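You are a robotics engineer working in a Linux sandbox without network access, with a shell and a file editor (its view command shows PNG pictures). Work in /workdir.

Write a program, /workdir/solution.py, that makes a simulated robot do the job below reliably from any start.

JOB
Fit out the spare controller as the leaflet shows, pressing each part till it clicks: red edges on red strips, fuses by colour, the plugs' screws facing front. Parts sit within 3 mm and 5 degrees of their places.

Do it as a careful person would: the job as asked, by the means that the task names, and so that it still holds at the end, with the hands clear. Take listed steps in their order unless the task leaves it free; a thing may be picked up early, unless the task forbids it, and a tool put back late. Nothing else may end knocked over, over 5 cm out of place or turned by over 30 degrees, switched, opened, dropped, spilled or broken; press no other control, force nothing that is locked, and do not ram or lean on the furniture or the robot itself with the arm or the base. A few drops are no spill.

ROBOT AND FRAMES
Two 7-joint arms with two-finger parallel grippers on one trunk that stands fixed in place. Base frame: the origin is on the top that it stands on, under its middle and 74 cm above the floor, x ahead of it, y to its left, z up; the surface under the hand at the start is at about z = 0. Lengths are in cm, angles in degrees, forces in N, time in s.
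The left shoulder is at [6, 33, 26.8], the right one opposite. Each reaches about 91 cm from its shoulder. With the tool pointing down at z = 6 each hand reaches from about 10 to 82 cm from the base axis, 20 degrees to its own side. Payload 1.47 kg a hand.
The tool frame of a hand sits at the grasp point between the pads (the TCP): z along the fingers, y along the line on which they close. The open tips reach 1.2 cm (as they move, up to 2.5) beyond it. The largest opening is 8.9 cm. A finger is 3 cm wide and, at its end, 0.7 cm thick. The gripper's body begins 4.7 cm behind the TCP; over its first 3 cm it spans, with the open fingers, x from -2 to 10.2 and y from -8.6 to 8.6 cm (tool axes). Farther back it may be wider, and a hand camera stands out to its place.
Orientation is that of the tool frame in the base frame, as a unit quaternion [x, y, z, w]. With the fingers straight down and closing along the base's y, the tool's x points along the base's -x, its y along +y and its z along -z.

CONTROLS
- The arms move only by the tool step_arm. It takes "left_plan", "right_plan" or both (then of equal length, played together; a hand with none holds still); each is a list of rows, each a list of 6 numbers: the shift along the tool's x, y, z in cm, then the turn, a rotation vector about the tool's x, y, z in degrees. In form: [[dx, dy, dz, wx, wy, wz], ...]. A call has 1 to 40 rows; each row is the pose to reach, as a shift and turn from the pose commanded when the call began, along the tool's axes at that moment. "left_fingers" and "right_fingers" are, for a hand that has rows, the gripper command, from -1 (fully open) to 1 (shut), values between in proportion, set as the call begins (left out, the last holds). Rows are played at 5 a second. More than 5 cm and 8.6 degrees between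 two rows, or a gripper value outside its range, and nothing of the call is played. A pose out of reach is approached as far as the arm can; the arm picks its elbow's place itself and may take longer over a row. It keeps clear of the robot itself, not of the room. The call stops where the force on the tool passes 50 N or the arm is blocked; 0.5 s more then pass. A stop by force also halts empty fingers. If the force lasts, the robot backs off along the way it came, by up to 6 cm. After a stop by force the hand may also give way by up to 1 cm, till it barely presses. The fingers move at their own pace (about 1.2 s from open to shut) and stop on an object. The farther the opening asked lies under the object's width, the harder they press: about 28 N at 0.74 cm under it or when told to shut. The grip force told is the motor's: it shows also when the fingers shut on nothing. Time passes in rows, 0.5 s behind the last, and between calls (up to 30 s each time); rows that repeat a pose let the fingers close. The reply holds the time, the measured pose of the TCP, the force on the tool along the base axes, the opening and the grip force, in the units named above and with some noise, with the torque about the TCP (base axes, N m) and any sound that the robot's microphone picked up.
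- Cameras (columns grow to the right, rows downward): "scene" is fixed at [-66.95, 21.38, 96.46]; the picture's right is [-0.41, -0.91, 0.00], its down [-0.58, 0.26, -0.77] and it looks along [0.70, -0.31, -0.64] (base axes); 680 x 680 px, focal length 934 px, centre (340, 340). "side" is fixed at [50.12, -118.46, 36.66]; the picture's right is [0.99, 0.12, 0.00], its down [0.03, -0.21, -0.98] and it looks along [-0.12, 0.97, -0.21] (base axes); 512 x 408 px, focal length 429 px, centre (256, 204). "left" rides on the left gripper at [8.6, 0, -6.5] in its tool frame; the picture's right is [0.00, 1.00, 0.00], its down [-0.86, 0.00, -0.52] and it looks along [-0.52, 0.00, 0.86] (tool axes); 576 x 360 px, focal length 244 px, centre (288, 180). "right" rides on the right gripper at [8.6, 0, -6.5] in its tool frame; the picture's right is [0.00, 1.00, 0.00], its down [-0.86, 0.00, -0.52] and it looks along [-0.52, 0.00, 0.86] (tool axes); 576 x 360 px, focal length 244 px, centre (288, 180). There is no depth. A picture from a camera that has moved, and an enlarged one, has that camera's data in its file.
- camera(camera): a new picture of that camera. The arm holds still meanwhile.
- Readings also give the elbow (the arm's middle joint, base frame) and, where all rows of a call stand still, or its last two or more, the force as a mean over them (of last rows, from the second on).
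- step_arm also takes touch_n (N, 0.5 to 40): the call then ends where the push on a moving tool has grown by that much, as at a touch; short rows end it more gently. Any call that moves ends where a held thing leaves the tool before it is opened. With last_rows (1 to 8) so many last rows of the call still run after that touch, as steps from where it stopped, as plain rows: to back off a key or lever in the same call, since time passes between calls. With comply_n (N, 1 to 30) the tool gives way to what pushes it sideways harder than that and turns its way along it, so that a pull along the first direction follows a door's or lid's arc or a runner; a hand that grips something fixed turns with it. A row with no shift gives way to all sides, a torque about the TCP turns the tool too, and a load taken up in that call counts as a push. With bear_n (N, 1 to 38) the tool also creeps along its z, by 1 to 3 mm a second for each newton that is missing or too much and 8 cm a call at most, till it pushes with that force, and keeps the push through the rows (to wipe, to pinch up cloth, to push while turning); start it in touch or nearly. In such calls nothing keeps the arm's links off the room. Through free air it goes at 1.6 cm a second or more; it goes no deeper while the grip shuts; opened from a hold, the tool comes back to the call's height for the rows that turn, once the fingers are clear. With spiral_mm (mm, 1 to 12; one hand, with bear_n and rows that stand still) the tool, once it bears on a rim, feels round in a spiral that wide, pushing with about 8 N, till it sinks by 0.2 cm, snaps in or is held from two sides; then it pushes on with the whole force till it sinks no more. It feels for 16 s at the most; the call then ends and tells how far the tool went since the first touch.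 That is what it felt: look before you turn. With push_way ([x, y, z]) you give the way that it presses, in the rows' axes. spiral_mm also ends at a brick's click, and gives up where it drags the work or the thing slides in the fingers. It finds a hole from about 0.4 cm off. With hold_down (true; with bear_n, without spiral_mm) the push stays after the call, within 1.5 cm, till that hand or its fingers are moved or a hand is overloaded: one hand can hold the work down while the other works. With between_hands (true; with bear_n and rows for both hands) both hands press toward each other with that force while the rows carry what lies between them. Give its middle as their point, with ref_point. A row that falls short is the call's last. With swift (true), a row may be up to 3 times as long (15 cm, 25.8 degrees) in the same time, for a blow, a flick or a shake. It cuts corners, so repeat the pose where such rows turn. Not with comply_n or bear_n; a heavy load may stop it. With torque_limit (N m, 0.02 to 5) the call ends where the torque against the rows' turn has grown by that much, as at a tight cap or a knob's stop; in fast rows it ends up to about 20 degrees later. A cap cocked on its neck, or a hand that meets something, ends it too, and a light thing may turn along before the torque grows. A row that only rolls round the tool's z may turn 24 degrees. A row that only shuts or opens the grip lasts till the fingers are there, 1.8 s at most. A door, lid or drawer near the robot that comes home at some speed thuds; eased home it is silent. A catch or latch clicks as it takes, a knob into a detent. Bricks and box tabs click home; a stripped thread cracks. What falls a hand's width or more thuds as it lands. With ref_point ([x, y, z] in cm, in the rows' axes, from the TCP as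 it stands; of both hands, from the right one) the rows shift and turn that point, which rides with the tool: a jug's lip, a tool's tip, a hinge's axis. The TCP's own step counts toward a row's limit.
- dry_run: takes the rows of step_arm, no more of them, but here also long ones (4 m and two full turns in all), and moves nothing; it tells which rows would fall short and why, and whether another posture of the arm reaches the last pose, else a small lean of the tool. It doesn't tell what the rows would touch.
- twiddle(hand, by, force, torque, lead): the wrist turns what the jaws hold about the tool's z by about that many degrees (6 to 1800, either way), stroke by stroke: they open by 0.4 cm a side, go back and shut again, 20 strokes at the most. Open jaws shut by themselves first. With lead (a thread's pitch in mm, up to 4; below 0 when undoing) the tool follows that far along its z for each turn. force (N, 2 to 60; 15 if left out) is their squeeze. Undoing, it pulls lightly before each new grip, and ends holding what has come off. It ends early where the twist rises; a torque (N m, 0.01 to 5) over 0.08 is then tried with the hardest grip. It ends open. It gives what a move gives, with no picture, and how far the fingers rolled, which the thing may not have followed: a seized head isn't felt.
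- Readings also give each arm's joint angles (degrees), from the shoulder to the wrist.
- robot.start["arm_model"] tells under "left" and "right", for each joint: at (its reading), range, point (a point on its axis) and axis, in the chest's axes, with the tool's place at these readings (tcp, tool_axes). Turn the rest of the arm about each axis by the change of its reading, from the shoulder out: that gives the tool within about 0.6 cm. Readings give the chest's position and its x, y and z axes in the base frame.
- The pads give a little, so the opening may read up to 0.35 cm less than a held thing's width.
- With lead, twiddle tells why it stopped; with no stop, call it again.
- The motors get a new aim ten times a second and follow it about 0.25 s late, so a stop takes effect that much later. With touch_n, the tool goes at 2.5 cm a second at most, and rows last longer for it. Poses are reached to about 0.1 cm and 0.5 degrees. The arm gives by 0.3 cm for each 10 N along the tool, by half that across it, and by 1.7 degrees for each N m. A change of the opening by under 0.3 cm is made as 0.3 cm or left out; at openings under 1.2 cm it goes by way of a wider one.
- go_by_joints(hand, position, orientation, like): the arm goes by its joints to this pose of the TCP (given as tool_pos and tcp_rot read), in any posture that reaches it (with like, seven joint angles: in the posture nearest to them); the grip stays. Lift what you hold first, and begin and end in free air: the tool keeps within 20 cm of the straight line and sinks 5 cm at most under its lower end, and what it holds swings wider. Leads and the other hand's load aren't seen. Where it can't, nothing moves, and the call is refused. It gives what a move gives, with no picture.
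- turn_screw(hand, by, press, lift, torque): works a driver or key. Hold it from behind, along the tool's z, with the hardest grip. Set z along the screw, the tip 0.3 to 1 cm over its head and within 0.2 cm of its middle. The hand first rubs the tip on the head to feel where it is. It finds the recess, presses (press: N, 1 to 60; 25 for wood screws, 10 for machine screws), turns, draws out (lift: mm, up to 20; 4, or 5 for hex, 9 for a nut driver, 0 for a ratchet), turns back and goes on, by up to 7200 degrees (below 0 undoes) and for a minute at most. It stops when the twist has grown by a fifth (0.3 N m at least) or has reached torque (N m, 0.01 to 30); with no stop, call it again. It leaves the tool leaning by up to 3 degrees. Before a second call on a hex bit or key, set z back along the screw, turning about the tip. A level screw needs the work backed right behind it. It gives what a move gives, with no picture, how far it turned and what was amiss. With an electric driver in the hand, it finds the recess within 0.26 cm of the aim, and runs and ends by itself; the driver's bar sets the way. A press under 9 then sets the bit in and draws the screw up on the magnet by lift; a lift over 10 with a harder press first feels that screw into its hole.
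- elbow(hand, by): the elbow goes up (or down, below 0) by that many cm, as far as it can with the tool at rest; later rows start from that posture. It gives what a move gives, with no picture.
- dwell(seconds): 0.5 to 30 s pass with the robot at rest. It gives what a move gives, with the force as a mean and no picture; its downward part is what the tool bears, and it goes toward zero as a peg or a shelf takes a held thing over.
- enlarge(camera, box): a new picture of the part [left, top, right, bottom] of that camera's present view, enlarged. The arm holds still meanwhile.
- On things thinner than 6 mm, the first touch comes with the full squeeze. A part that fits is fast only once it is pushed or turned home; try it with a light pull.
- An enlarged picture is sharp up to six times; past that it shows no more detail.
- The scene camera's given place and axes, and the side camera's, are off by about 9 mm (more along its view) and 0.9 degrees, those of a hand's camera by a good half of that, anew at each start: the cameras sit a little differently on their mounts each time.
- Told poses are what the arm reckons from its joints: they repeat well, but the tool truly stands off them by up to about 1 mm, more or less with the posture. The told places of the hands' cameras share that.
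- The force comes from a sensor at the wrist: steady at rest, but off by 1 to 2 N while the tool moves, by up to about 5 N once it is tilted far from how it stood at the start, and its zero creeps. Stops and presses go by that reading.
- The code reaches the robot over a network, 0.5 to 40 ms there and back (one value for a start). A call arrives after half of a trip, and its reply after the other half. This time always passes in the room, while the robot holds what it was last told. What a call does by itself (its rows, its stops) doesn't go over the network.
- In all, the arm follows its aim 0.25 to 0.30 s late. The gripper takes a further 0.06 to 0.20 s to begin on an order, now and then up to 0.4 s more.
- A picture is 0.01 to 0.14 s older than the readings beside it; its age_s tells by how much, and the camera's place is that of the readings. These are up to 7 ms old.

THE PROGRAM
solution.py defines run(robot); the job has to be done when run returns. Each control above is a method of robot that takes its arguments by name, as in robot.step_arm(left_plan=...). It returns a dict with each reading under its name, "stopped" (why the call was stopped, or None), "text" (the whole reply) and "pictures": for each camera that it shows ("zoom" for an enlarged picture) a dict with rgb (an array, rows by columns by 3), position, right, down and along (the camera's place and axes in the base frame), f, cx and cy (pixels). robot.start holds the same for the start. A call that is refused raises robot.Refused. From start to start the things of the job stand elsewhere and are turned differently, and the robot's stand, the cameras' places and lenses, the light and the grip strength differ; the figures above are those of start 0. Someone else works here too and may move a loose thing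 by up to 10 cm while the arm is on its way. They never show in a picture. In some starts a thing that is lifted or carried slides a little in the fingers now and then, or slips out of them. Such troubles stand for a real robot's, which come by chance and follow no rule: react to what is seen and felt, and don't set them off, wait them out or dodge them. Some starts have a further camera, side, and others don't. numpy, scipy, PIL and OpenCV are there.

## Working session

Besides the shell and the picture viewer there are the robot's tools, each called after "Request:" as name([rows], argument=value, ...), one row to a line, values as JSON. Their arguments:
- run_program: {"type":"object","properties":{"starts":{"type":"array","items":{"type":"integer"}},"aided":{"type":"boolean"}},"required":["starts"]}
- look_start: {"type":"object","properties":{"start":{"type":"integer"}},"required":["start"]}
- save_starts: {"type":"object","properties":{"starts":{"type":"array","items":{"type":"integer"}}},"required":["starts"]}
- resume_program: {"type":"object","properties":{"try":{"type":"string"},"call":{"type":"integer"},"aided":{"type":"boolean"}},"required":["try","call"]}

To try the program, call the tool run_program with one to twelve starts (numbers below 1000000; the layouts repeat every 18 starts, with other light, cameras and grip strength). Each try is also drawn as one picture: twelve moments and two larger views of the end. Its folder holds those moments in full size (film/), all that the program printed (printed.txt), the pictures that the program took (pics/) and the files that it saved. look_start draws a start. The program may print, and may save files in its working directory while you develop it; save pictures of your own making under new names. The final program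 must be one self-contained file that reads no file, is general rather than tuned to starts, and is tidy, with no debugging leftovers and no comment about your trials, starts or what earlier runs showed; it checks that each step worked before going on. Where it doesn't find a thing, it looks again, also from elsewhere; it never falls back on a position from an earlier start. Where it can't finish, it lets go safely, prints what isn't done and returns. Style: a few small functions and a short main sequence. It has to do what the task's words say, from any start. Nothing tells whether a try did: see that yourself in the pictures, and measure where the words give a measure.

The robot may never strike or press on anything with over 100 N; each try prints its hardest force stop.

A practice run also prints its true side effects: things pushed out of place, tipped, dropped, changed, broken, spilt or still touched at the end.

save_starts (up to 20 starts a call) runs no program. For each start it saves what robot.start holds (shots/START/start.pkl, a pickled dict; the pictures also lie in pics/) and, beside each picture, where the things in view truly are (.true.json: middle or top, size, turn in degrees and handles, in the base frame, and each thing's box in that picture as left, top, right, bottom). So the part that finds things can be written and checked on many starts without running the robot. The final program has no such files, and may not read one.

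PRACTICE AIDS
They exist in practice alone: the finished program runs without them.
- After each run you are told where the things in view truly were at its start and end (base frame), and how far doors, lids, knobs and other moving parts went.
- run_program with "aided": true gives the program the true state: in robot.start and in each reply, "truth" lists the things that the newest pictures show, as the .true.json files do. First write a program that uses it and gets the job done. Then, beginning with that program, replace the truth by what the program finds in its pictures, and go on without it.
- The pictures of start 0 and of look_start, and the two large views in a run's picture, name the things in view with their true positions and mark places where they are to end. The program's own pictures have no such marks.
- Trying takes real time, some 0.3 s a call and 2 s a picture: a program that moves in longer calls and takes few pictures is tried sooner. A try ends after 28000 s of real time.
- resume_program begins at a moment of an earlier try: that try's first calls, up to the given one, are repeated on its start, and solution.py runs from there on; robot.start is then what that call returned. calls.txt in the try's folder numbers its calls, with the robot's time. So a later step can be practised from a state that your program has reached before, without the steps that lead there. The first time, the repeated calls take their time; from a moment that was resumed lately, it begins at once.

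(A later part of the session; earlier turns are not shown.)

```bash
cd /workdir && cat src/e_cell.py src/f_survey.py
```

```text
# ---------------------------------------------------------------- the bench

Sighting = collections.namedtuple("Sighting", "colour place area")
BENCH = np.moveaxis(np.mgrid[0:70, -60:60, 0:1][..., 0], 0, -1).astype(float)


class Cell:
    """The robot and what it knows of the bench."""

    def __init__(self, robot):
        self.robot, self.start, self.state = robot, robot.start, dict(robot.start)
        self.arms = [Arm(self, side) for side in ("left", "right")]
        self.parts = part_list()
        self.board = None                   # the controller's pose
        self.tall = [(MAST, np.eye(4))]     # tall things, as (model, pose)
        self.room = None                    # for each point of BENCH, how far round it the bench lay bare
        self.reference = None               # a picture of the controller from before the present part was handled
        self.sightings = []                 # patches that may be parts
        self.clicked = False                # whether the present part was heard to click
        self.setbacks = 0                   # failed attempts at the present part; they make the plans vary
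        self.random = np.random.default_rng(0)

    def call(self, name, **arguments):
        reply = getattr(self.robot, name)(**arguments)
        self.state.update(reply)
        self.clicked |= any(line.startswith("heard") and ("snap" in line or "click" in line) for line in reply["text"].splitlines())
        dev.trace(name, arguments, reply)  # dev
        return reply

    def assembly(self):
        """The controller and the parts fitted so far, as (model, pose)."""
        return [(CONTROLLER, self.board)] + [(part.model, self.board @ part.seats[0]) for part in self.parts if part.fitted]

    def obstacles(self):
        """What a travelling arm keeps clear of."""
        fitted = [(model.hull, pose) for model, pose in self.assembly()[-2:]] if self.board is not None else []
        return [(LITTER, np.eye(4)), *self.tall, *fitted]

    def floor(self, margin=0):
        """A function that gives the height of the bench or the assembly under points, with all boxes widened by a margin."""
        corners = np.vstack([carry(inv(self.board) @ pose, model.corners) for model, pose in self.assembly()]).reshape(-1, 8, 3)
        low, high = corners.min(1) - margin, corners.max(1) + [margin, margin, 0]

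        def height(points):
            x, y, _ = carry(inv(self.board), points).T[..., None]
            return (high[:, 2] * ((x > low[:, 0]) & (x < high[:, 0]) & (y > low[:, 1]) & (y < high[:, 1]))).max(1)

        return height

    def off_controller(self, place):
        """How far a place lies beside the controller."""
        return CONTROLLER.distance(carry(inv(self.board), np.r_[place[:2], 1]))

    def expect(self, part, place):
        self.sightings.append(Sighting(part.colour, np.r_[place[:2], 1], part.area))

    def forget(self, place, reach=2):
        self.sightings = [sighting for sighting in self.sightings if norm((sighting.place - place)[:2]) > reach]
# ---------------------------------------------------------------- looking the bench over

LOOKOUTS = [("right", 28, -30), ("left", 26, 14), ("right", 48, -26), ("left", 30, -6), ("right", 28, -48), ("left", 24, 30)]


def bare(views, points):
    """Which of the points on the bench lie bare in any of the pictures."""
    return np.any([view.lookup(ndimage.binary_opening(view.bench, np.ones((9, 9))), points) for view in views], 0)


class Relief:
    """The wall and the leaflets that lean toward it, charted in the controller's frame from where they hide the bench."""

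    CORNER, CELLS = np.array([-110, -40, 0]), (220, 110, 45)

    def __init__(self, cell, views):
        ground = carry(cell.board, np.moveaxis(np.indices((*self.CELLS[:2], 1))[..., 0], 0, -1) + self.CORNER)
        regions = ndimage.label(bare(views, ground))[0]
        bench = regions == 1 + np.bincount(regions.ravel())[1:].argmax()
        wall = np.flatnonzero(bench.sum(0) > 8).max()
        off_bases = np.all([norm(ground - arm.base, axis=-1) > 14 for arm in cell.arms], 0)
        hidden = ndimage.binary_opening(~bench & off_bases, np.ones((8, 8)))
        hidden[:, :9 - self.CORNER[1]] = False
        height = hidden * ndimage.maximum_filter1d(np.minimum((hidden.cumsum(1) + 1) * LEAFLET_SLOPE, LEAFLET_HEIGHT), 11, 0)
        height[:, wall + 1:] = np.inf
        self.bare, self.height = bench, height  # dev
        self.field = ndimage.distance_transform_edt(np.arange(self.CELLS[2]) >= height[..., None]) - .5

    def distance(self, points):
        return ndimage.map_coordinates(self.field, (points - self.CORNER).reshape(-1, 3).T, order=1, mode="nearest").reshape(points.shape[:-1])


def patches(view, colour):
    """The patches of a colour that have bare bench round them."""
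    _, _, stats, middles = cv2.connectedComponentsWithStats(cv2.morphologyEx(np.uint8(view.mask(colour)), cv2.MORPH_CLOSE, np.ones((5, 5))))
    circle = np.array([turn("z", angle)[:3, 0] for angle in range(0, 360, 15)])
    for (*corner, width, height, count), place in zip(stats[1:], view.ground(middles[1:], 1)):
        scale = carry(inv(view.pose), place)[2] / view.f
        whole = min(corner) > 0 and (np.add(corner, (width, height)) < view.size).all()
        ring = place + circle * (2.5 + scale * max(width, height) / 2)
        if whole and .25 < count * scale ** 2 < 120 and view.lookup(view.bench, ring).mean() > .3:
            yield Sighting(colour, place, count * scale ** 2)


def vacant(view, place):
    """Whether a picture shows nothing but bench at a place."""
    return view.lookup(view.bench, place + np.array(list(itertools.product(row(5, .5), row(5, .5), [0])))).all()


def candidates(cell, view, colour):
    """The patches of a colour that are no part of the controller or a tall thing. The white bridge may stand astride the controller."""
    known = cell.tall + cell.assembly()[:colour != "white"]
    return [patch for patch in patches(view, colour) if cell.off_controller(patch.place) < 58
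            and min(model.distance(carry(inv(pose), patch.place)) for model, pose in known) > .3]


def note(cell, view):
    """Brings the sightings up to date with a picture."""
    cell.sightings = [old for old in cell.sightings if not vacant(view, old.place)]
    for colour in sorted({part.colour for part in cell.parts if not part.fitted}):
        cell.sightings += candidates(cell, view, colour)


def look_out(cell, side, x, y):
    """Pictures from high above a spot: the whole view, and its quarters enlarged. No pictures if the hand can't get there."""
    arm = cell.arms[side == "right"]
    if cell.board is not None:
        arm.other.park()
    if not arm.aim((x, y, 0), 50, (90, 80, 70)):
        dev.P('lookout', side, x, y, 'no way')  # dev
        return []
    views = [arm.picture()] + [arm.enlarged(middle, .55) for middle in itertools.product((0, 1), repeat=2)]
    [dev.keep(view, 'survey') for view in views]  # dev
    return views


def spot_controller(view):
    """The controller's pose, if the picture shows it."""
    cool = (view.tone[..., 1] < -.15) | (view.tone[..., 2] > .25)
    _, _, stats, middles = cv2.connectedComponentsWithStats(cv2.morphologyEx(np.uint8(cool), cv2.MORPH_CLOSE, np.ones((9, 9))))
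    fits = [settle([view], CONTROLLER, guess, [1, 1, .1, .3, .3, 8], radii=(8, 5, 3, 3))
            for blob in 1 + np.argsort(-stats[1:, cv2.CC_STAT_AREA])[:2]
            for guess in guesses(view, CONTROLLER, np.eye(4), view.ground(middles[[blob]], PCB_TOP)[0], 2)]
    pose, share = max(fits, key=lambda result: result[1], default=(None, 0))
    return pose if share > .45 else None


def calibrate(cell):
    """Finds how the hands' cameras are mounted, and the controller's exact pose, from pictures all round it."""
    seen = []
    for arm in cell.arms:
        arm.other.park()
        outward = heading(cell.board[:3, 3] - arm.chain.point[0])
        for elevations, bearings in (((50, 60), (-100, -80, -60)), ((80, 70), (-130, -110, -90, -70)), ((55, 65), (0, 20, -20)),
                                     ((80, 70), (130, 110, 90, 70)), ((50, 60), (100, 80, 60))):
            if not arm.aim(cell.board[:3, 3], 22, elevations, outward + np.array(bearings)):
                continue
            view = arm.picture(cell.board[:3, 3], 20)
            dev.keep(view, 'calib')  # dev
            pose, share = settle([view], CONTROLLER, cell.board, [1, 1, 1, 2, 2, 2], radii=(36, 24, 14, 8, 4, 3))
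            dev.P('calib', arm.side, untwist(pose), share, cell.state['time'])  # dev
            if share > .45:
                seen.append((cell.arms.index(arm), view.told, inv(view.pose) @ pose))
    if min(sum(hand == k for hand, _, _ in seen) for k in (0, 1)) < 2:
        raise Trouble("the controller can't be seen well enough")

    def misses(values):
        *mounts, board = values.reshape(3, 6)
        errors = [untwist(inv(cell.board @ twist(board)) @ told @ twist(mounts[hand]) @ pose) for hand, told, pose in seen]
        return np.r_[np.ravel(errors / np.repeat([.05, .12], 3)), values / ([.5, .5, 1.5, .6, .6, .6] * 2 + [9, 9, .04, .06, .06, 9])]

    *mounts, board = least_squares(misses, np.zeros(18), loss="soft_l1", f_scale=2).x.reshape(3, 6)
    dev.P('resid', misses(np.r_[np.ravel(mounts), board])[:-18].reshape(-1, 6) * np.repeat([.05, .12], 3), mounts)  # dev
    cell.board = cell.board @ twist(board)
    dev.P('board', untwist(cell.board))  # dev
    for arm, mount in zip(cell.arms, mounts):
        arm.mount = twist(mount)


def survey(cell):
    """Finds the controller and the tall things, calibrates the cameras and notes where parts may lie."""
    for arm in cell.arms:
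        arm.rise(max(0, LEAFLET_HEIGHT + 13 - arm.pose[2, 3]))
    cell.tall[1:] = [(Model(box("white", 135, 0, 200, 300, 0, LEAFLET_HEIGHT)), np.eye(4))]
    lookouts, views, board = list(LOOKOUTS), [], None
    while board is None or len(lookouts) > 4:
        if not lookouts:
            raise Trouble("the controller is nowhere in view")
        latest = look_out(cell, *lookouts.pop(0))
        board = spot_controller(latest[0]) if latest and board is None else board
        views += latest
    cell.board = board
    cell.tall[1] = Relief(cell, views), cell.board
    calibrate(cell)
    for lookout in lookouts:
        views += look_out(cell, *lookout)
    cell.tall[1] = Relief(cell, views), cell.board
    cell.room = ndimage.distance_transform_edt(bare(views, BENCH))
    for view in views:
        note(cell, view)
```

```bash
cd /workdir && cat src/g_finding.py src/h_handling.py
```

```text
# ---------------------------------------------------------------- finding a part

FAR_LOOKOUTS = [("right", 55, -45), ("left", 50, 15), ("right", 12, -12), ("left", 12, 12), ("right", 15, -62), ("left", 20, 55)]


def landed(view, model, pose, floor):
    """The pose slid along the line of sight till the model rests on what is under it."""
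    for _ in range(2):
        points, sight = carry(pose, model.skin(norm(model.size) / 12)), carry(pose, model.middle) - view.pose[:3, 3]
        pose = shift(*sight / sight[2] * np.percentile(floor(points) - points[:, 2], 97)) @ pose
    return pose


def tumbled_guesses(view, model, spot):
    """Likely poses of a model that may lie at any tilt near a spot."""
    turns = [turn("x", np.degrees(np.arccos(up))) @ turn("z", 137.5 * k) for k, up in enumerate(row(60, 2 / 60))]
    turns += [turn("x", angle) for angle in (0, 90, 180, 270)] + [turn("y", angle) for angle in (90, 270)]
    floor = view.arm.cell.floor(-.05)
    return [landed(view, model, guess, floor) for turned in turns
            for guess in guesses(view, model, shift(0, 0, spot[2] - 1) @ model.lying(turned), spot, 2)]


def recognise(views, part, spot, any_tilt=False):
    """The part's likeliest pose near a spot, as (how much speaks for it, quality from 0 to 1, pose)."""
    model, others, results = part.model, views[0].arm.cell.assembly(), []
    if any_tilt:
        tries, spread = tumbled_guesses(views[0], model, spot), [.3, .3, .3, 10, 10, 10]
    else:
        tries, spread = [guess for rest in part.rests for guess in guesses(views[0], model, rest, spot, 4)], [.3, .3, .1, 2, 2, 8]

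    def colours(pose):
        return np.sum([resemblance(view, model, pose, others) for view in views], 0)

    for guess in sorted(tries, key=lambda guess: -colours(guess)[0])[:24]:
        pose, share = settle(views, model, guess, spread, others, (20, 14, 7, 5, 3, 3)[not any_tilt:])
        alike, area = colours(pose)
        dev.P('  guess', part.name, untwist(pose).round(1), 'share %.2f alike %.2f of %.2f' % (share, alike, area))  # dev
        results.append((share ** 2 * alike, share * np.clip(alike / (area + .1) / .3, 0, 1), pose))
    evidence, quality, pose = max(results, key=lambda result: result[0])
    if len(part.seats) == 1 and facing(views, model, pose, others) < 0:
        pose = settle(views, model, pose @ turn("z", 180), spread, others)[0]
    return evidence, quality, pose


def close_views(arm, part, spot):
    """Enlarged pictures of a spot: from where the hand is and, if it can get there, from another side."""
    width, first = 1.5 + 1.5 * norm(part.model.size), (arm.pose @ CAMERA)[:3, 2]
    views, around = [arm.picture(spot, width)], spot + np.array(list(itertools.product(BOTH / 2, BOTH / 2, (-.3, .3))))

    def drawback(camera):
        return 40 * max(0, camera[:3, 2] @ first - .89) + 4 * hidden(arm.cell.assembly(), camera, around)

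    if arm.aim(spot, 24, (52, 60, 44), drawback=drawback):
        views.append(arm.picture(spot, width))
    [dev.keep(view, 'part', part=part.name, spot=spot, second=k) for k, view in enumerate(views)]  # dev
    return views


def look_at(cell, spot, distance):
    """Brings one hand's camera over a spot, and returns that arm."""
    for arm in sorted(cell.arms, key=lambda arm: abs(norm(spot - arm.base) - 40)):
        arm.other.park()
        arm.fingers(FULL_OPENING)
        if arm.aim(spot, distance, (85, 75, 62, 50)):
            return arm
    return None


def inspect(cell, part, spot):
    """The part's pose and a test for clutter round it, if it lies on the bench at the spot; otherwise None."""
    cell.forget(spot)
    arm = look_at(cell, spot, 24)
    if arm is None:
        return None
    overview = arm.picture(spot, 20 + part.model.size[0])
    dev.keep(overview, 'wide', part=part.name, spot=spot)  # dev
    note(cell, overview)
    near = [patch for patch in candidates(cell, overview, part.colour) if norm(patch.place - spot) < 2.5]
    if near:
        spot = max(near, key=lambda patch: patch.area).place
    elif vacant(overview, spot) or cell.off_controller(spot) < 0 and part.colour != "white":
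        return None
    views = close_views(arm, part, spot)
    rivals = {other.area: other for other in reversed(cell.parts) if other.colour == part.colour and not other.fitted}
    for any_tilt in (False, True)[:1 + (cell.setbacks > 1 and bool(near))]:
        (_, quality, pose), best = max(((recognise(views, rival, spot, any_tilt), rival) for rival in rivals.values()), key=lambda pair: pair[0][0])
        dev.P('inspect', arm.side, spot.round(1), best.name, 'quality %.2f' % quality, 't=%.0f' % cell.state['time'], any_tilt)  # dev
        if quality > .42:
            return (pose, clutter(overview, part, pose)) if best.area == part.area else None
    return None


def take_reference(cell):
    """Pictures the controller from above, so that a part that falls on it can be told from the rest."""
    arm = look_at(cell, cell.board[:3, 3], 27)
    cell.reference = arm and arm.picture(cell.board[:3, 3], 24)
    arm and dev.keep(cell.reference, 'ref')  # dev


def search_controller(cell, part):
    """The part's pose and a test for clutter round it, if it has come to lie on or against the controller; otherwise None."""
    arm = cell.reference.arm
    arm.fingers(FULL_OPENING)
    if not arm.go(cell.reference.posture):
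        return None
    overview = arm.picture(cell.board[:3, 3], 24)
    dev.keep(overview, 'again', part=part.name)  # dev
    changed = overview.changes(cell.reference)
    _, _, stats, middles = cv2.connectedComponentsWithStats(np.uint8(changed))
    spots, areas = overview.ground(middles[1:], 2.2), stats[1:, cv2.CC_STAT_AREA] * (25 / overview.f) ** 2
    strays = [spots[k] for k in np.argsort(-areas) if areas[k] > .7 and cell.off_controller(spots[k]) < 1.5]
    dev.P('strays', np.round(strays, 1).tolist(), areas[areas > .3].round(1))  # dev
    for spot in strays[:2]:
        if arm.go(overview.posture):
            views = close_views(arm, part, spot)
            views[0].blank(~overview.lookup(ndimage.binary_dilation(changed, iterations=3), views[0].everywhere(2.2)))
            _, quality, pose = recognise(views, part, spot, any_tilt=True)
            dev.P('stray', untwist(pose).round(1), 'quality %.2f' % quality)  # dev
            if quality > .33:
                return pose, clutter(overview, part, pose)
    return None


def locate(cell, part):
    """Inspects the sightings of the part's colour, the likeliest first; looks the bench over again when they run out."""
    if part.left_at is not None:
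        pose, part.left_at = part.left_at, None
        return pose, lambda points: False
    found = search_controller(cell, part) if cell.setbacks and cell.reference else None
    lookouts, passed = LOOKOUTS + FAR_LOOKOUTS, []
    while not found:
        ranked = sorted(((abs(np.log(area / part.area)) + norm(place - cell.board[:3, 3]) / 60, *place)
                         for colour, place, area in cell.sightings
                         if colour == part.colour and all(norm(place - spot) > 2 for spot in passed)))
        if ranked and ranked[0][0] < (2.2 if len(lookouts) > len(FAR_LOOKOUTS) else 3) and len(passed) < 30:
            passed.append(np.array(ranked[0][1:]))
            found = inspect(cell, part, passed[-1])
        elif lookouts:
            for view in look_out(cell, *lookouts.pop(0)):
                note(cell, view)
        else:
            raise Trouble(f"the {part.name} is nowhere to be found")
    return found


def clutter(view, part, pose):
    """A test whether any of some points may lie in a thing other than the part and the assembly."""
    known = np.zeros(view.bench.shape, np.uint8)
    pieces = np.vstack([carry(place, model.corners) for model, place in view.arm.cell.assembly()]).reshape(-1, 8, 3)
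    for corners in (carry(pose, part.model.corners), *pieces):
        cv2.fillConvexPoly(known, cv2.convexHull(view.project(corners).astype(np.int32)), 1)
    shade = view.unlike("table") < np.minimum(.9, view.unlike("black") - .3)
    things, white = ~view.bench & ~shade & (cv2.dilate(known, np.ones((9, 9))) == 0), view.mask("white")
    in_holder = carry(pose, part.model.corners)[:, 2].min() > .3
    layers = [(ndimage.binary_opening(things & mask, np.ones((3, 3))), height) for mask, height in ((~white, 2.6), (white, 1.3 if in_holder else 4.4))]
    return lambda points: any((view.lookup(mask, points) & (points[:, 2] < height)).any() for mask, height in layers)
# ---------------------------------------------------------------- picking, passing and fitting

STILL = [[0] * 6]


def tilt(tool):
    return np.degrees(np.arccos(np.clip(-tool[2, 2], -1, 1)))


def backed(tool, height):
    """The tool drawn back along its fingers till it is that much higher."""
    return tool @ shift(0, 0, height / tool[2, 2])


def measure(arm, part, pose, spread, views, at_controller):
    """A part's pose, within `spread` along and about the tool's axes: as the first picture shows it, or against the controller."""
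    cell, model, pivot = arm.cell, part.model, arm.pose
    pivot[:3, 3] = carry(pose, model.middle)
    hands = [(finger_model(arm.opening), arm.pose) for arm in cell.arms]

    def about(values):
        return pivot @ twist(values) @ inv(pivot)

    def sights(values):
        slide, *errors = values.reshape(-1, 6)
        listed = []
        for view, error in zip(views, errors):
            eye = inv(view.pose) @ about(error)
            part, fingers = (model, eye @ about(slide) @ pose), [(m, eye @ about(slide * [0, 1, 0, 0, 0, 0]) @ p) for m, p in hands]
            board, *fitted = [(m, eye @ p) for m, p in cell.assembly()]
            listed.append((view, *part, fingers + [board, *fitted] * at_controller))
            listed += [(view, *board, [part, *fingers, *fitted])] * at_controller
        return listed

    looseness = [[.12] * 3 + [.15] * 3 if at_controller or k else [.01] * 6 for k in range(len(views))]
    values, shares = fit(sights, np.r_[spread, np.ravel(looseness)], (30, 18, 10, 5, 3, 3))
    dev.P('track', values.reshape(-1, 6).round(2).tolist(), shares)  # dev
    dev.overlay(sights(values), outline, 'track')  # dev
    return about(values[:6]) @ pose if shares[0] > .3 else None


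def track(arm, views, at_controller=False):
    """Brings up to date where the held part sits in the fingers."""
    pose = measure(arm, arm.part, arm.pose @ arm.held, [.3, .15, .15, 1.5, 4, 1.5], views, at_controller)
    if pose is None:
        raise Trouble(f"the {arm.part.name} isn't where it should be in the fingers")
    arm.held = inv(arm.pose) @ pose
    if len(arm.part.seats) == 1:
        margin = facing(views, arm.part.model, pose, [(finger_model(hand.opening), hand.pose) for hand in arm.cell.arms] + arm.cell.assembly())
        dev.P('facing', arm.part.name, len(views), at_controller, '%.3f' % margin)  # dev
        if margin < -.15 and at_controller:
            arm.held = arm.held @ turn("z", 180)
            raise Trouble(f"the {arm.part.name} faces the wrong way")


def fitting_ways(arm, part, held):
    """The ways for a hand to stand over the part's seat, as (cost, the tool's pose once the part is in, posture)."""
    goals = [arm.cell.board @ seat @ inv(held) for seat in part.seats]
    ways = arm.options([shift(0, 0, 5.2) @ goal for goal in goals], margin=.8, other=False, opening=3)
    return [(cost, goals[k], q) for cost, k, q in ways[:6] if arm.can_advance(q, goals[k], 4)]


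def hands_gap(giver, giver_width, taker, taker_width):
    """The room between the fingers of two hands in these poses; 0 if the grippers' bodies come close."""
    one, two = [(PALM, finger_model(round(width + 1.2, 1), .6)) for width in (giver_width, taker_width)]
    gaps = [[a.distance(carry(inv(giver) @ taker, b.skin(1.5 if b is PALM else .4))).min() for a in one] for b in two]
    return gaps[1][1] * (min(gaps[0] + gaps[1][:1]) > .8)


def taking_grips(giver, part, held, width, gap=.35):
    """The grips by which the other hand can take a part over and fit it, as (cost, grip)."""
    grips = [grip for grip in part.top if hands_gap(inv(held), width, grip.tool @ shift(0, 0, -.25), grip.width) > gap]
    ways = [(grip, fitting_ways(giver.other, part, inv(grip.tool))) for grip in grips]
    return sorted(((grip.cost + way[0][0], grip) for grip, way in ways if way), key=lambda pair: pair[0])


def finger_room(cell, tool, width, cluttered):
    """How much wider than the part the fingers have room to be on the bench; 0 if too little."""
    for spare in (1.4, 1, .6):
        points = carry(tool, np.vstack([finger_model(round(width + spare, 1), spare / 2 - .2).skin(.35), PALM.skin(1.5)]))
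        low = points[points[:, 2] < 7]
        touches = (all(shape.distance(carry(inv(pose), low + [0, 0, .16])).min() < .12 for shape in (model.hull, model)) for model, pose in cell.assembly())
        if low[:, 2].min() > -.3 and not cluttered(low) and not any(touches):
            return spare
    return 0


def pinch(model, tips):
    """The middle and width of what fingers close on, with their tips at a pose in the model's frame, and a cost; or None.

    It costs to cover little of the part, to bear on pins, and to close on a width that a small error would change.
    """
    def between_pads(shape, margin):
        x, y, z = carry(inv(tips), shape.skin(.15)).T
        return y[(abs(x) < 1.55 + margin) & (z < margin)]

    surely, maybe = between_pads(model.body, -.12), between_pads(model, .12)
    if not len(surely) or not 1 < np.ptp(maybe) < FULL_OPENING - 2 or np.ptp(maybe) - np.ptp(surely) > .75:
        return None
    cost = 3 * (1 - len(surely) / len(model.body.skin(.15))) + 3 * (np.ptp(maybe) - np.ptp(surely) > .2)
    return (maybe.max() + maybe.min()) / 2, np.ptp(maybe), cost


def loose_grips(cell, part, pose):
    """Grips that only serve to shift a part, the best first: across any fairly level axis, askew, leaning, off its middle or high up."""
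    middle, corners, floor, grips = carry(pose, part.model.middle), carry(pose, part.model.corners), cell.floor(.15), []
    usual = [abs(grip.tool[:3, 1]).argmax() for grip in part.top + part.low]
    slopes = np.degrees(np.arcsin(np.clip(pose[2, :3], -1, 1)))
    for axis, skew, cant, lean in itertools.product(np.flatnonzero(abs(slopes) < 37), row(5, 18), row(3, 15), row(9, 13)):
        level = shift(*middle[:2], 0) @ turn("z", heading(pose[:3, axis]) + 90 + skew)
        slant = turn("x", cant - slopes[axis]) @ turn("y", lean) @ DOWN
        span = round(min(np.ptp(corners @ (level @ slant)[:3, 1]), FULL_OPENING - 2) + .6, 1)
        fingers = finger_model(span, .1).skin(.35) - [0, 0, tip_length(span)]
        for aside in row(11, .36):
            tips = level @ shift(aside, 0, 0) @ slant
            points = carry(tips, fingers[fingers[:, 2] > -3])
            lowest = (floor(points) - points[:, 2]).max()
            for lift in {max(lowest, height - points[:, 2].min()) for height in (middle[2] - .8, corners[:, 2].max() - .9)}:
                pads = inv(pose) @ shift(0, 0, lift) @ tips
                centre, width, cost = pinch(part.model, pads) or (0, 0, 0)
                cost += tilt(tips) / 25 + abs(cant) / 10 + abs(skew) / 15 + abs(aside) / 3 + (axis not in usual)
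                grips += [Grip(pads @ shift(0, centre, -tip_length(width)) @ turn("z", flip), width, cost) for flip in (0, 180) if width]
    return sorted(grips, key=lambda grip: grip.cost + cell.random.random() * cell.setbacks)


def picking_ways(cell, part, pose, cluttered, grips):
    """The ways to pick a part up by one of the grips, as (cost, arm, grip, opening, posture), the best first."""
    spares = [finger_room(cell, pose @ grip.tool, grip.width, cluttered) for grip in grips]
    roomy = [(grip, grip.width + spare, grip.cost + 2 * (1.4 - spare)) for grip, spare in zip(grips, spares) if spare]
    if not roomy:
        return []
    (grips, openings, costs), ways = zip(*roomy), []
    for arm in cell.arms:
        postures = {}
        for cost, k, q in arm.options([backed(pose @ grip.tool, LIFT) for grip in grips], costs, .8, False, min(openings)):
            if k not in postures and len(postures) < 8 and arm.can_advance(q, pose @ grips[k].tool, openings[k]):
                postures[k] = cost, q
        for k, (cost, q) in postures.items():
            grip, held = grips[k], inv(grips[k].tool)
            onward = fitting_ways(arm, part, held) if grip in part.top else taking_grips(arm, part, held, grip.width) if grip in part.low else [[0]]
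            ways += [(cost + way[0], arm, grip, openings[k], q) for way in onward[:1]]
    return sorted(ways, key=lambda way: way[0])


def grasp(arm, part, pose, grip):
    """From above the grip, checks that the part is still there, goes down, shuts the fingers on it and lifts it."""
    arm.move(backed(pose @ grip.tool, 4.5))
    view = arm.picture(carry(pose, part.model.middle), 1.5 + 1.5 * norm(part.model.size))
    dev.keep(view, 'hover', part=part.name, pose=pose)  # dev
    others = [(finger_model(arm.opening), arm.pose), *arm.cell.assembly()]
    seen, share = settle([view], part.model, pose, [.2, .2, .03, 1, 1, 3], others, (20, 10, 5, 3, 3))
    dev.P('hover', arm.side, untwist(inv(pose) @ seen).round(2), 'share %.2f' % share, 'tilt %.0f' % tilt(arm.pose))  # dev
    if share < .33:
        raise Trouble(f"the {part.name} is no longer where it was")
    corners = carry(seen @ grip.tool, finger_model(grip.width).corners)
    lowest = (corners[:, 2] - np.minimum(arm.cell.floor()(corners), PCB_TOP)).min()
    tool = shift(0, 0, max(0, -lowest)) @ seen @ grip.tool
    arm.line_up(backed(tool, 2.5))
    if lowest < .12:
        arm.move(backed(tool, -.35), pace=.25, touch_n=2)
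        dev.P('table at', carry(arm.pose, finger_model(arm.opening).corners)[:, 2].min())  # dev
        arm.move(shift(0, 0, .07) @ arm.target)
    else:
        arm.move(tool, pace=.5, touch_n=4)
    if norm((tool - arm.pose)[:3, 3]) > .4:
        raise Trouble(f"the fingers met something beside the {part.name}")
    loose = grip not in part.top + part.low
    leeway = .35 * grip.width if loose else .3
    arm.fingers(grip.width - leeway - .5)
    dev.P('grasp', arm.opening, grip.width, arm.read('finger_force'), arm.read('wrist_force'))  # dev
    if abs(arm.opening - grip.width + .1) > leeway:
        arm.fingers(grip.width + .7)
        raise Trouble(f"the fingers missed the {part.name}")
    arm.fingers(0)
    held = inv(arm.pose) @ seen
    if loose and not arm.move(backed(arm.target, 1), pace=.4, touch_n=8):
        arm.fingers(grip.width + .7)
        raise Trouble(f"the {part.name} is caught")
    arm.part, arm.held = part, held
    arm.cell.forget(carry(seen, part.model.middle))
    arm.move(backed(tool, LIFT), pace=1.5)


def free_places(cell, radius):
    """Places on the bench, handy for both arms, that lay bare that far round."""
    room, places = cell.room[::3, ::3].ravel(), BENCH[::3, ::3].reshape(-1, 3)
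    for sighting in cell.sightings:
        room = np.minimum(room, norm(places - sighting.place, axis=1) - 1)
    room = np.minimum(room, np.min([model.distance(carry(inv(pose), places + [0, 0, 10])) - 5 for model, pose in cell.tall], 0))
    awkward = sum(abs(norm(places - hand.base, axis=1) - 42) ** 2 / 200 for hand in cell.arms) + np.maximum(0, radius + 3 - room)
    return [places[k] for k in np.argsort(awkward) if room[k] > radius][:12]


def put_down(arm, former=None):
    """Sets the held part down on a free place: lying as in its former pose, or else as suits the hand."""
    cell, part = arm.cell, arm.part
    rests = part.rests if former is None else [part.model.lying(former)]
    tool = min((rest @ inv(arm.held) for rest in rests), key=tilt)
    radius = norm(part.model.size[:2]) / 2 + 2.5
    for place in free_places(cell, radius):
        goals = [shift(*place) @ turn("z", angle) @ tool for angle in range(0, 360, 30)]
        ways = arm.options([shift(0, 0, LIFT) @ goal for goal in goals], other=False)
        goal = next((goals[k] for _, k, q in ways[:6] if arm.can_advance(q, goals[k], arm.opening + 1.5) and arm.go(q)), None)
        if goal is None:
            continue
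        view = arm.picture()
        disc = place + np.array([p for p in itertools.product(row(9, radius / 4), row(9, radius / 4), [0]) if norm(p) <= radius])
        hand = [(m, inv(view.pose) @ p) for m, p in ((finger_model(arm.opening), arm.pose), (part.model.hull, arm.pose @ arm.held))]
        shown = cast(hand, view.rays(view.project(disc)))[0] > 100
        dev.P('put down', place, (view.lookup(~view.bench, disc) & shown).sum(), shown.sum())  # dev
        if (view.lookup(~view.bench, disc) & shown).sum() > 4:
            continue
        arm.move(shift(0, 0, 2) @ goal)
        arm.move(shift(0, 0, -.7) @ goal, pace=.3, touch_n=2.5)
        arm.part = None
        arm.fingers(min(arm.opening + 1.5, FULL_OPENING))
        arm.move(backed(arm.target, LIFT), pace=1.5)
        cell.expect(part, place)
        return
    raise Trouble(f"there is no place to put the {part.name} down")


def take(part, pose, ways):
    """Picks the part up in the first of the ways that a hand can get to. Returns that arm and its grip, or None."""
    dev.P('ways', ['%.1f %s %s %.1f' % (c, a.side[0], 'top' if g in part.top else 'low' if g in part.low else 'loose', o - g.width) for c, a, g, o, q in ways][:4])  # dev
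    for _, arm, grip, opening, posture in ways[:8]:
        arm.fingers(opening)
        if arm.go(posture):
            grasp(arm, part, pose, grip)
            return arm, grip
    return None, None


def relocate(cell, part, pose, cluttered):
    """Moves a part to a free place."""
    grips = loose_grips(cell, part, pose)
    for first in range(0, len(grips), 200):
        arm, _ = take(part, pose, picking_ways(cell, part, pose, cluttered, grips[first:first + 200]))
        if arm:
            return put_down(arm, pose)
    raise Trouble(f"no hand can get at the {part.name}")


def pick(cell, part):
    """Picks the part up so that it can be fitted; if it lies badly for that, moves it to a better place first."""
    for _ in range(4):
        pose, cluttered = locate(cell, part)
        grips = [grip for grip in part.top + part.low if tilt(pose @ grip.tool) < 33]
        arm, grip = take(part, pose, picking_ways(cell, part, pose, cluttered, grips))
        if arm:
            return arm if grip in part.top else hand_over(arm)
        relocate(cell, part, pose, cluttered)
    raise Trouble(f"the {part.name} doesn't come to lie well")


def meetings(giver, grip):
    """Postures in which the hands can pass the held part, as (cost, giver's posture, taker's posture), the best first."""
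    cell, taker, rng = giver.cell, giver.other, np.random.default_rng(0)
    poses = np.tile(np.eye(4), (6000, 1, 1))
    poses[:, :3, :3] = Rotation.from_quat(rng.normal(size=(6000, 4))).as_matrix()
    poses[:, :3, 3] = rng.uniform((18, -22, 10), (42, 22, 16), (6000, 3))
    costs = np.maximum(0, 16 - norm(poses[:, :2, 3] - cell.board[:2, 3], axis=1)) / 8 + poses[:, 2, 3] / 10
    tools = poses @ inv(giver.held), poses @ grip.tool @ shift(0, 0, -3.5)
    for arm, tool in zip((giver, taker), tools):
        easy = tool[:, :3, 3] - arm.base - [0, 0, 45]
        costs += 3 * (1 - (tool[:, :3, 2] * easy).sum(1) / norm(easy, axis=1))
    found = []
    for chosen in np.argsort(costs)[:160].reshape(4, -1):
        for cost, k, q in giver.options(tools[0][chosen], costs[chosen], 2, other=False):
            if len(found) < 4 and all(chosen[k] != way[3] for way in found):
                found += [(cost + extra, q, p, chosen[k]) for extra, _, p in taker.options([tools[1][chosen[k]]], other=q, opening=grip.width + 1.2)[:1]
                          if taker.can_advance(p, poses[chosen[k]] @ grip.tool, 4)]
        if found:
            break
    return sorted(found, key=lambda way: way[0])


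def hand_over(giver):
    """Passes the held part to the other hand, which takes it by its top; returns that arm."""
    taker, part, width = giver.other, giver.part, giver.opening
    for _, grip in taking_grips(giver, part, giver.held, width) or taking_grips(giver, part, giver.held, width, .2):
        taker.fingers(grip.width + 1.2)
        if any(giver.go(q) and taker.travel(p) for _, q, p, _ in meetings(giver, grip)):
            break
    else:
        raise Trouble(f"the hands find no way to pass the {part.name}")
    middle = carry(giver.pose @ giver.held, part.model.middle)
    track(giver, [arm.picture(middle, 2.5 + norm(part.model.size)) for arm in (taker, giver)])
    shallower = [grip.tool @ shift(0, 0, -back) for back in (0, .1, .2, .3, .4)]
    tool = next((tool for tool in shallower if hands_gap(inv(giver.held), width, tool, grip.width) > .18), None)
    if tool is None:
        raise Trouble(f"too little of the {part.name} stands out of the fingers")
    pose = giver.pose @ giver.held
    taker.move(pose @ tool @ shift(0, 0, -1.6))
    taker.move(pose @ tool, pace=.4, touch_n=3)
    if norm((pose @ tool - taker.pose)[:3, 3]) > .25:
        raise Trouble("the hands met")
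    held = inv(taker.pose) @ pose
    taker.fingers(0)
    dev.P('take', taker.opening, grip.width, taker.read('wrist_force'), giver.read('wrist_force'), untwist(inv(grip.tool) @ tool))  # dev
    if abs(taker.opening - grip.width + .1) > .3:
        raise Trouble(f"the other hand missed the {part.name}")
    taker.part, taker.held, giver.part = part, held, None
    giver.fingers(width + 1.2)
    giver.move(giver.target @ shift(0, 0, -6), pace=1.5)
    return taker
```

```bash
cd /workdir && cat src/i_fitting.py; cat dev.py; cat o.sh; cat brief.sh show.sh; cat off.py
```

```text
# ---------------------------------------------------------------- fitting a part

def focus(part, seat):
    """The point that the cameras look at while a part goes in."""
    return carry(seat, part.model.middle * [1, 1, 0] + [0, 0, part.depth + .45])


def watch(arm, seat):
    """Brings the other hand's camera to where it sees the held part's foot over the seat. Returns the arms that see it."""
    part, hover = arm.part, shift(0, 0, arm.part.depth + .45) @ seat
    foot = carry(hover, part.model.corners[part.model.corners[:, 2] < part.depth + .1])
    screens = [(model, hover @ inv(arm.held)) for model in (PALM, finger_model(arm.opening))] + arm.cell.assembly()
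    sides = heading(arm.pose[:3, 0]) + np.array([0, 30, -30, 55, -55, 125, -125, 150, -150])
    arm.other.fingers(FULL_OPENING)
    watching = arm.other.aim(focus(part, seat), 28, (35, 42), sides, (0, 90, 180, 270), lambda camera: 6 * hidden(screens, camera, foot))
    dev.P('watch', watching, 'hidden %.2f' % (hidden(screens, arm.other.pose @ CAMERA, foot)), 'own %.2f' % (hidden(screens, hover @ inv(arm.held) @ CAMERA, foot)), 'bearing %.0f' % ((heading((arm.other.pose @ CAMERA)[:3, 2]) - sides[0] + 180) % 360 - 180))  # dev
    return [arm, arm.other] if watching else [arm]


def bear(arm, force, **options):
    """Pushes straight down, giving way to the sides unless told otherwise. Returns the tool's height."""
    arm.step(STILL * 7, bear_n=force, push_way=(-arm.pose[2, :3]).tolist(), **options or dict(comply_n=1))
    dev.P('  bear', force, options, untwist(inv(arm.cell.board) @ arm.pose @ (arm.held if arm.part else np.eye(4)))[:3].round(2), arm.read('wrist_force'), 't=%.0f' % arm.cell.state['time'])  # dev
    return arm.pose[2, 3]


def press(arm, forces):
    """Pushes harder and harder till the part clicks, then once more. False if it doesn't click."""
    for force in forces:
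        bear(arm, force)
        if arm.cell.clicked:
            bear(arm, force)
            break
    return arm.cell.clicked


def seat_views(eyes, part, seat):
    return [eye.picture(focus(part, seat), 3 + norm(part.model.size)) for eye in eyes]


def enter(arm, eyes, seat):
    """Lines the held part up over its seat and works it in. Raises Trouble if it stays on the rim."""
    part = arm.part
    rim = shift(0, 0, part.depth) @ seat
    for spiral in (2, 3, 4):
        for _ in range(2):
            arm.move(shift(0, 0, .45) @ rim @ inv(arm.held))
            track(arm, seat_views(eyes, part, seat), at_controller=True)
        dev.checkpoint(arm.cell, part, 'hover')  # dev
        tool = rim @ inv(arm.held)
        arm.line_up(shift(0, 0, .2) @ tool)
        dev.P('lined', untwist(inv(seat) @ arm.pose @ arm.held).round(2), 'rim', part.depth, 'seat', untwist(inv(arm.cell.board) @ seat)[:3])  # dev
        bear(arm, 5)
        if bear(arm, 15) > tool[2, 3] - .13 and not arm.cell.clicked:
            bear(arm, 11, spiral_mm=spiral)
            bear(arm, 15)
        if arm.pose[2, 3] < tool[2, 3] - .13 or arm.cell.clicked:
            return
        arm.rise(1)
    raise Trouble(f"the {part.name} doesn't go into its socket")


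def press_on_top(arm, part, pose):
    """Presses with the shut fingers on the part, where it stands highest."""
    pad = max(carry(pose, part.pads), key=lambda point: point[2])
    tool = shift(*pad) @ turn("z", heading(arm.pose[:3, 1]) - 90) @ DOWN @ shift(0, 0, -tip_length(0))
    arm.fingers(0)
    arm.line_up(shift(0, 0, 1) @ tool)
    arm.move(shift(0, 0, -.5) @ tool, pace=.2, touch_n=3)
    press(arm, (22,) if arm.cell.clicked else (15, 22, 28, 33, 38))
    bear(arm, 2)
    arm.rise(5)
    arm.fingers(FULL_OPENING / 2 + 1)


def drive_home(arm, eyes, part, seat):
    """Looks at a part that the hand has left in its socket, and presses it till it has clicked and sits flush."""
    for tries_left in (3, 2, 1, 0):
        pose = measure(arm, part, shift(0, 0, .3 * part.depth * (not arm.cell.clicked)) @ seat, [.05, .05, .2, 5, 5, 1], seat_views(eyes, part, seat), True)
        if pose is None:
            break
        proud = (carry(pose, part.model.corners) - carry(seat, part.model.corners))[:, 2]
        dev.P('seated', untwist(inv(seat) @ pose).round(2), 'proud %.2f' % proud.max(), arm.cell.clicked)  # dev
        if arm.cell.clicked and proud.max() < .17 or proud.mean() > part.depth or not tries_left:
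            break
        press_on_top(arm, part, pose)
    dev.P('FITTED', part.name, arm.cell.clicked, 't=%.0f' % arm.cell.state['time'])  # dev
    part.fitted = arm.cell.clicked
    if not part.fitted:
        part.left_at = pose
        raise Trouble(f"the {part.name} didn't click")


def fit_part(arm):
    """Takes the held part to its seat and presses it till it clicks."""
    cell, part = arm.cell, arm.part
    goal = next((goal for _, goal, posture in fitting_ways(arm, part, arm.held) if arm.go(posture)), None)
    if goal is None:
        raise Trouble(f"the hand finds no way to the seat of the {part.name}")
    seat, cell.clicked = goal @ arm.held, False
    track(arm, [arm.picture(carry(arm.pose @ arm.held, part.model.middle), 3 + norm(part.model.size))])
    arm.move(shift(0, 0, part.depth + 1.5) @ seat @ inv(arm.held))
    eyes = watch(arm, seat)
    enter(arm, eyes, seat)
    press(arm, (15,) if cell.clicked else part.pushes)
    bear(arm, 2)
    arm.part = None
    arm.fingers(arm.opening + 1)
    arm.rise(5)
    drive_home(arm, eyes, part, seat)


# ---------------------------------------------------------------- the job

def clear_hands(cell):
    """Gets the hands out of a step that failed, and sets down what they hold."""
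    for arm in sorted(cell.arms, key=lambda arm: arm.part is not None):
        if not arm.part:
            arm.fingers(min(arm.opening + 1, FULL_OPENING))
        if arm.pose[2, 3] < LIFT + 3 and tilt(arm.pose) < 50:
            arm.rise()
        elif not arm.part and arm.other.part and norm((arm.pose - arm.other.pose)[:3, 3]) < 12:
            arm.move(arm.target @ shift(0, 0, -5))
        if arm.part:
            put_down(arm)


def uncover(cell, bridge):
    """Moves the fan bridge away if it stands astride the controller or right beside it."""
    pose, cluttered = locate(cell, bridge)
    if CONTROLLER.hull.distance(carry(inv(cell.board) @ pose, bridge.model.skin(1)) * [1, 1, 0]).min() < 1:
        relocate(cell, bridge, pose, cluttered)


def install(cell, part):
    fit_part(pick(cell, part))


def persist(step, cell, part):
    """Does a step with a part; starts it over after a mishap."""
    for cell.setbacks in range(7):
        try:
            if cell.setbacks:
                clear_hands(cell)
            else:
                take_reference(cell)
            return step(cell, part)
        except Trouble as trouble:
            print(f"{part.name}: {trouble}")
            dev.P('TROUBLE', part.name, trouble, 't=%.0f' % cell.state['time'])  # dev
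    raise Trouble(f"the {part.name} could not be handled")


def run(robot):
    cell = Cell(robot)
    try:
        survey(cell)
        persist(uncover, cell, next(part for part in cell.parts if part.name == "fan bridge"))
        for part in cell.parts:
            dev.checkpoint(cell, part)  # dev
            persist(install, cell, part)
    except Trouble as trouble:
        print(f"Stopped: {trouble}. Not fitted:", ", ".join(part.name for part in cell.parts if not part.fitted))
    finally:  # dev
        dev.save(board=cell.board)  # dev
    try:
        clear_hands(cell)
        for arm in cell.arms:
            arm.park()
    except Trouble as trouble:
        print(f"While leaving: {trouble}")
import pickle,numpy as np,time,os
from PIL import Image
np.set_printoptions(precision=3,suppress=True,linewidth=200)
_f=None
TW=100
views=[]
def P(*a):
    global _f
    if _f is None: _f=open('dbg.txt','a')
    print(*a,file=_f,flush=True)
def keep(v,tag,**k):
    views.append(dict(tag=tag,rgb=v.rgb,f=v.f,centre=v.centre,told=v.told,tool=v.tool,side=v.arm.side,mount=v.arm.mount.copy(),opening=v.arm.opening,
                      joints={a.side:a.joints for a in v.arm.cell.arms},truth=v.arm.cell.state.get('truth'),fitted=[p.fitted for p in v.arm.cell.parts],**k))
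    return v
def save(name='views.pkl',**k): pickle.dump(dict(views=views,**k),open(name,'wb'))
def img(name,rgb): Image.fromarray(np.asarray(rgb,np.uint8)).save(name)
ncalls=0
last=[]
def trace(name,a,r):
    global ncalls;ncalls+=1
    extra=[l for l in r['text'].splitlines() if not l.startswith(('left','right','chest','time','truth','picture','Picture','stops so far')) and 'changed by as much' not in l] if name in('step_arm','go_by_joints') else []
    if extra: P('   ~',name,'#%d t=%.1f'%(ncalls,r['time']),[e[:TW] for e in extra])
    if 'passed its limit' in r['text'] or 'blocked' in r['text']:
        P('   BUMP',{k:np.round(v,1).tolist() if not isinstance(v,str) else v for k,v in a.items() if 'plan' not in k},[(k,r[k]) for k in r if 'joint' in k or 'tool_pos' in k or 'wrist_force' in k])
_n=0
def overlay(sights,outline,tag):
    global _n
    ims={}
    for v,m,T,o in sights:
        im=ims.setdefault(id(v),v.rgb.copy())
        for q in outline(v,m,T,o,4)[1]: im[int(round(q[1])),int(round(q[0]))]=(255,0,255)
    _n+=1
    for k,im in enumerate(ims.values()): img('o%03d_%s_%d.png'%(_n,tag,k),im)
    P('   [o%03d]'%_n)

def checkpoint(cell,part,tag=''):
    if not tag: P('=====',part.name,'t=%.1f'%cell.state['time'],'cpu %.0f'%time.process_time())
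    rel=cell.tall[1][0]
    if not os.path.exists('field.npy'): np.save('field.npy',rel.field.astype(np.float16))
    st={k:v for k,v in cell.start.items() if k not in('pictures','truth')}
    st['pictures']={k:dict(f=v['f'],shape=v['rgb'].shape) for k,v in cell.start['pictures'].items() if k in('left','right')}
    pickle.dump(dict(start=st,board=cell.board,arms=[(a.mount,a.balance,a.target,a.held,cell.parts.index(a.part) if a.part else None) for a in cell.arms],fitted=[p.fitted for p in cell.parts],
        room=cell.room,refs=[dict(rgb=v.rgb,f=v.f,centre=v.centre,told=v.told,side=v.arm.side,posture=v.posture) for v in [cell.reference] if v]*bool(tag),sightings=[tuple(s) for s in cell.sightings],time=cell.state['time'],ncalls=ncalls),open('ck%02d%s.pkl'%(cell.parts.index(part),tag),'wb'))
def restore(G,robot,path):
    d=pickle.load(open('/workdir/runs/'+path+'.pkl','rb'));run='/workdir/runs/'+path.split('/')[0]
    st=dict(d['start']);pics={k:dict(f=v['f'],rgb=np.zeros(v['shape'])) for k,v in st['pictures'].items()}
    st.update(robot.start);st['pictures']=pics;robot.start=st
    cell=G['Cell'](robot);cell.board=d['board']
    global ncalls;ncalls=d['ncalls']
    rel=object.__new__(G['Relief']);rel.field=np.load(run+'/field.npy').astype(float);cell.tall.append((rel,cell.board))
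    for p,f in zip(cell.parts,d['fitted']): p.fitted=f
    for a,(m,b,t,h,k) in zip(cell.arms,d['arms']): a.mount,a.balance,a.target,a.held,a.part=m,b,t,h,None if k is None else cell.parts[k]
    cell.sightings=[G['Sighting'](*s) for s in d['sightings']]
    def mk(r):
        t=r['told'];return G['View'](dict(rgb=r['rgb'],f=r['f'],cx=r['centre'][0]+.5,cy=r['centre'][1]+.5,position=t[:3,3],right=t[:3,0],down=t[:3,1],along=t[:3,2]),cell.arms[r['side']=='right'])
    if 'room' in d:
        cell.room=d['room']
        for r in d['refs']:
            v=mk(r);v.posture=r['posture'];cell.reference=v
    else:
        V=[mk(r) for r in pickle.load(open(run+'/views.pkl','rb'))['views'] if r['tag']=='survey'][:30]
        cell.room=G['ndimage'].distance_transform_edt(G['bare'](V,G['BENCH']))
    return cell
#!/bin/bash
cd /workdir; export OMP_NUM_THREADS=1 OPENBLAS_NUM_THREADS=1; PYTHONPATH=$PYTHONPATH:/workdir python3 "$@"
#!/bin/bash
# brief.sh RUNPREFIX : one line per start + troubles
for d in /workdir/runs/$1_*; do echo "## $(basename $d) fitted $(grep -c '^FITTED.*True' $d/dbg.txt) spirals $(grep -c 'spiral_mm' $d/dbg.txt) putdowns $(grep -c '^put down' $d/dbg.txt)"; grep -e '^TROUBLE' -e BUMP -e '^FLIP' -e 'thud' -e 'left the tool' -e '^lookout' $d/dbg.txt | cut -c1-${W:-170} | uniq -w 60 | head -${N:-12}; grep -A12 Traceback $d/printed.txt | tail -6; done
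#!/bin/bash
# show.sh RUN [from-pattern]
grep -v -e '  guess' -e '\[o[0-9]' -e '^calib' -e '^ \[' -e '^resid' -e 'stopped in row' /workdir/runs/$1/dbg.txt | cut -c1-${W:-190}
tail -15 /workdir/runs/$1/printed.txt
# offline helpers: load the built pieces and saved views
import glob,pickle,sys,types,numpy as np,cv2
sys.path.insert(0,'/workdir')
import dev
from mont import mont
exec('\n\n'.join(open(f).read() for f in sorted(glob.glob('/workdir/src/*.py'))),globals())
def load(path,start=None,tag=None):
    d=pickle.load(open(path if path.endswith('pkl') else path+'/views.pkl','rb'))
    s=int(path.split('start')[-1].split('/')[0])%18
    st=pickle.load(open(f'/workdir/shots/{s}/start.pkl','rb'))
    cell=Cell(types.SimpleNamespace(start=st))
    out=[]
    for r in d['views']:
        if tag and r['tag']!=tag: continue
        arm=cell.arms[r['side']=='right'];arm.mount=r['mount']
        cell.state[arm.side+'_tool_pos']=r['tool'][:3,3];cell.state[arm.side+'_tcp_rot']=Rotation.from_matrix(r['tool'][:3,:3]).as_quat()
        cell.state[arm.side+'_opening']=r['opening']
        for k,q in r['joints'].items(): cell.state[k+'_joint angles']=q
        t=r['told']
        v=View(dict(rgb=r['rgb'],f=r['f'],cx=r['centre'][0]+.5,cy=r['centre'][1]+.5,position=t[:3,3],right=t[:3,0],down=t[:3,1],along=t[:3,2]),arm)
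        v.rec=r;out.append(v)
    return cell,out,d
def draw(v,m,T,others=(),im=None,col=(255,0,255),sp=3,world=True):
    im=v.rgb.copy() if im is None else im
    if world: T=inv(v.pose)@T;others=[(a,inv(v.pose)@b) for a,b in others]
    for p in outline(v,m,T,others,sp)[1]: im[int(round(p[1])),int(round(p[0]))]=col
    return im
def world(path='010_start0'):
    d=pickle.load(open(f'/workdir/runs/{path}/setup.pkl','rb'))
    st=dict(d['start']);cell=Cell(types.SimpleNamespace(start=st))
    cell.board=d['board'];cell.tall+=[(Model(m),p) for m,p in d['walls'][1:]]
    return cell
def back(path):
    cell=dev.restore(globals(),types.SimpleNamespace(start={}),path)
    recs=pickle.load(open('/workdir/runs/'+path.split('/')[0]+'/views.pkl','rb'))['views']
    return cell,recs
def view_of(cell,r):
    arm=cell.arms[r['side']=='right']
    cell.state[arm.side+'_tool_pos']=r['tool'][:3,3];cell.state[arm.side+'_tcp_rot']=Rotation.from_matrix(r['tool'][:3,:3]).as_quat()
    cell.state[arm.side+'_opening']=r['opening']
    for k,q in r['joints'].items(): cell.state[k+'_joint angles']=q
    t=r['told']
    return View(dict(rgb=r['rgb'],f=r['f'],cx=r['centre'][0]+.5,cy=r['centre'][1]+.5,position=t[:3,3],right=t[:3,0],down=t[:3,1],along=t[:3,2]),arm)
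dev.P=print
```

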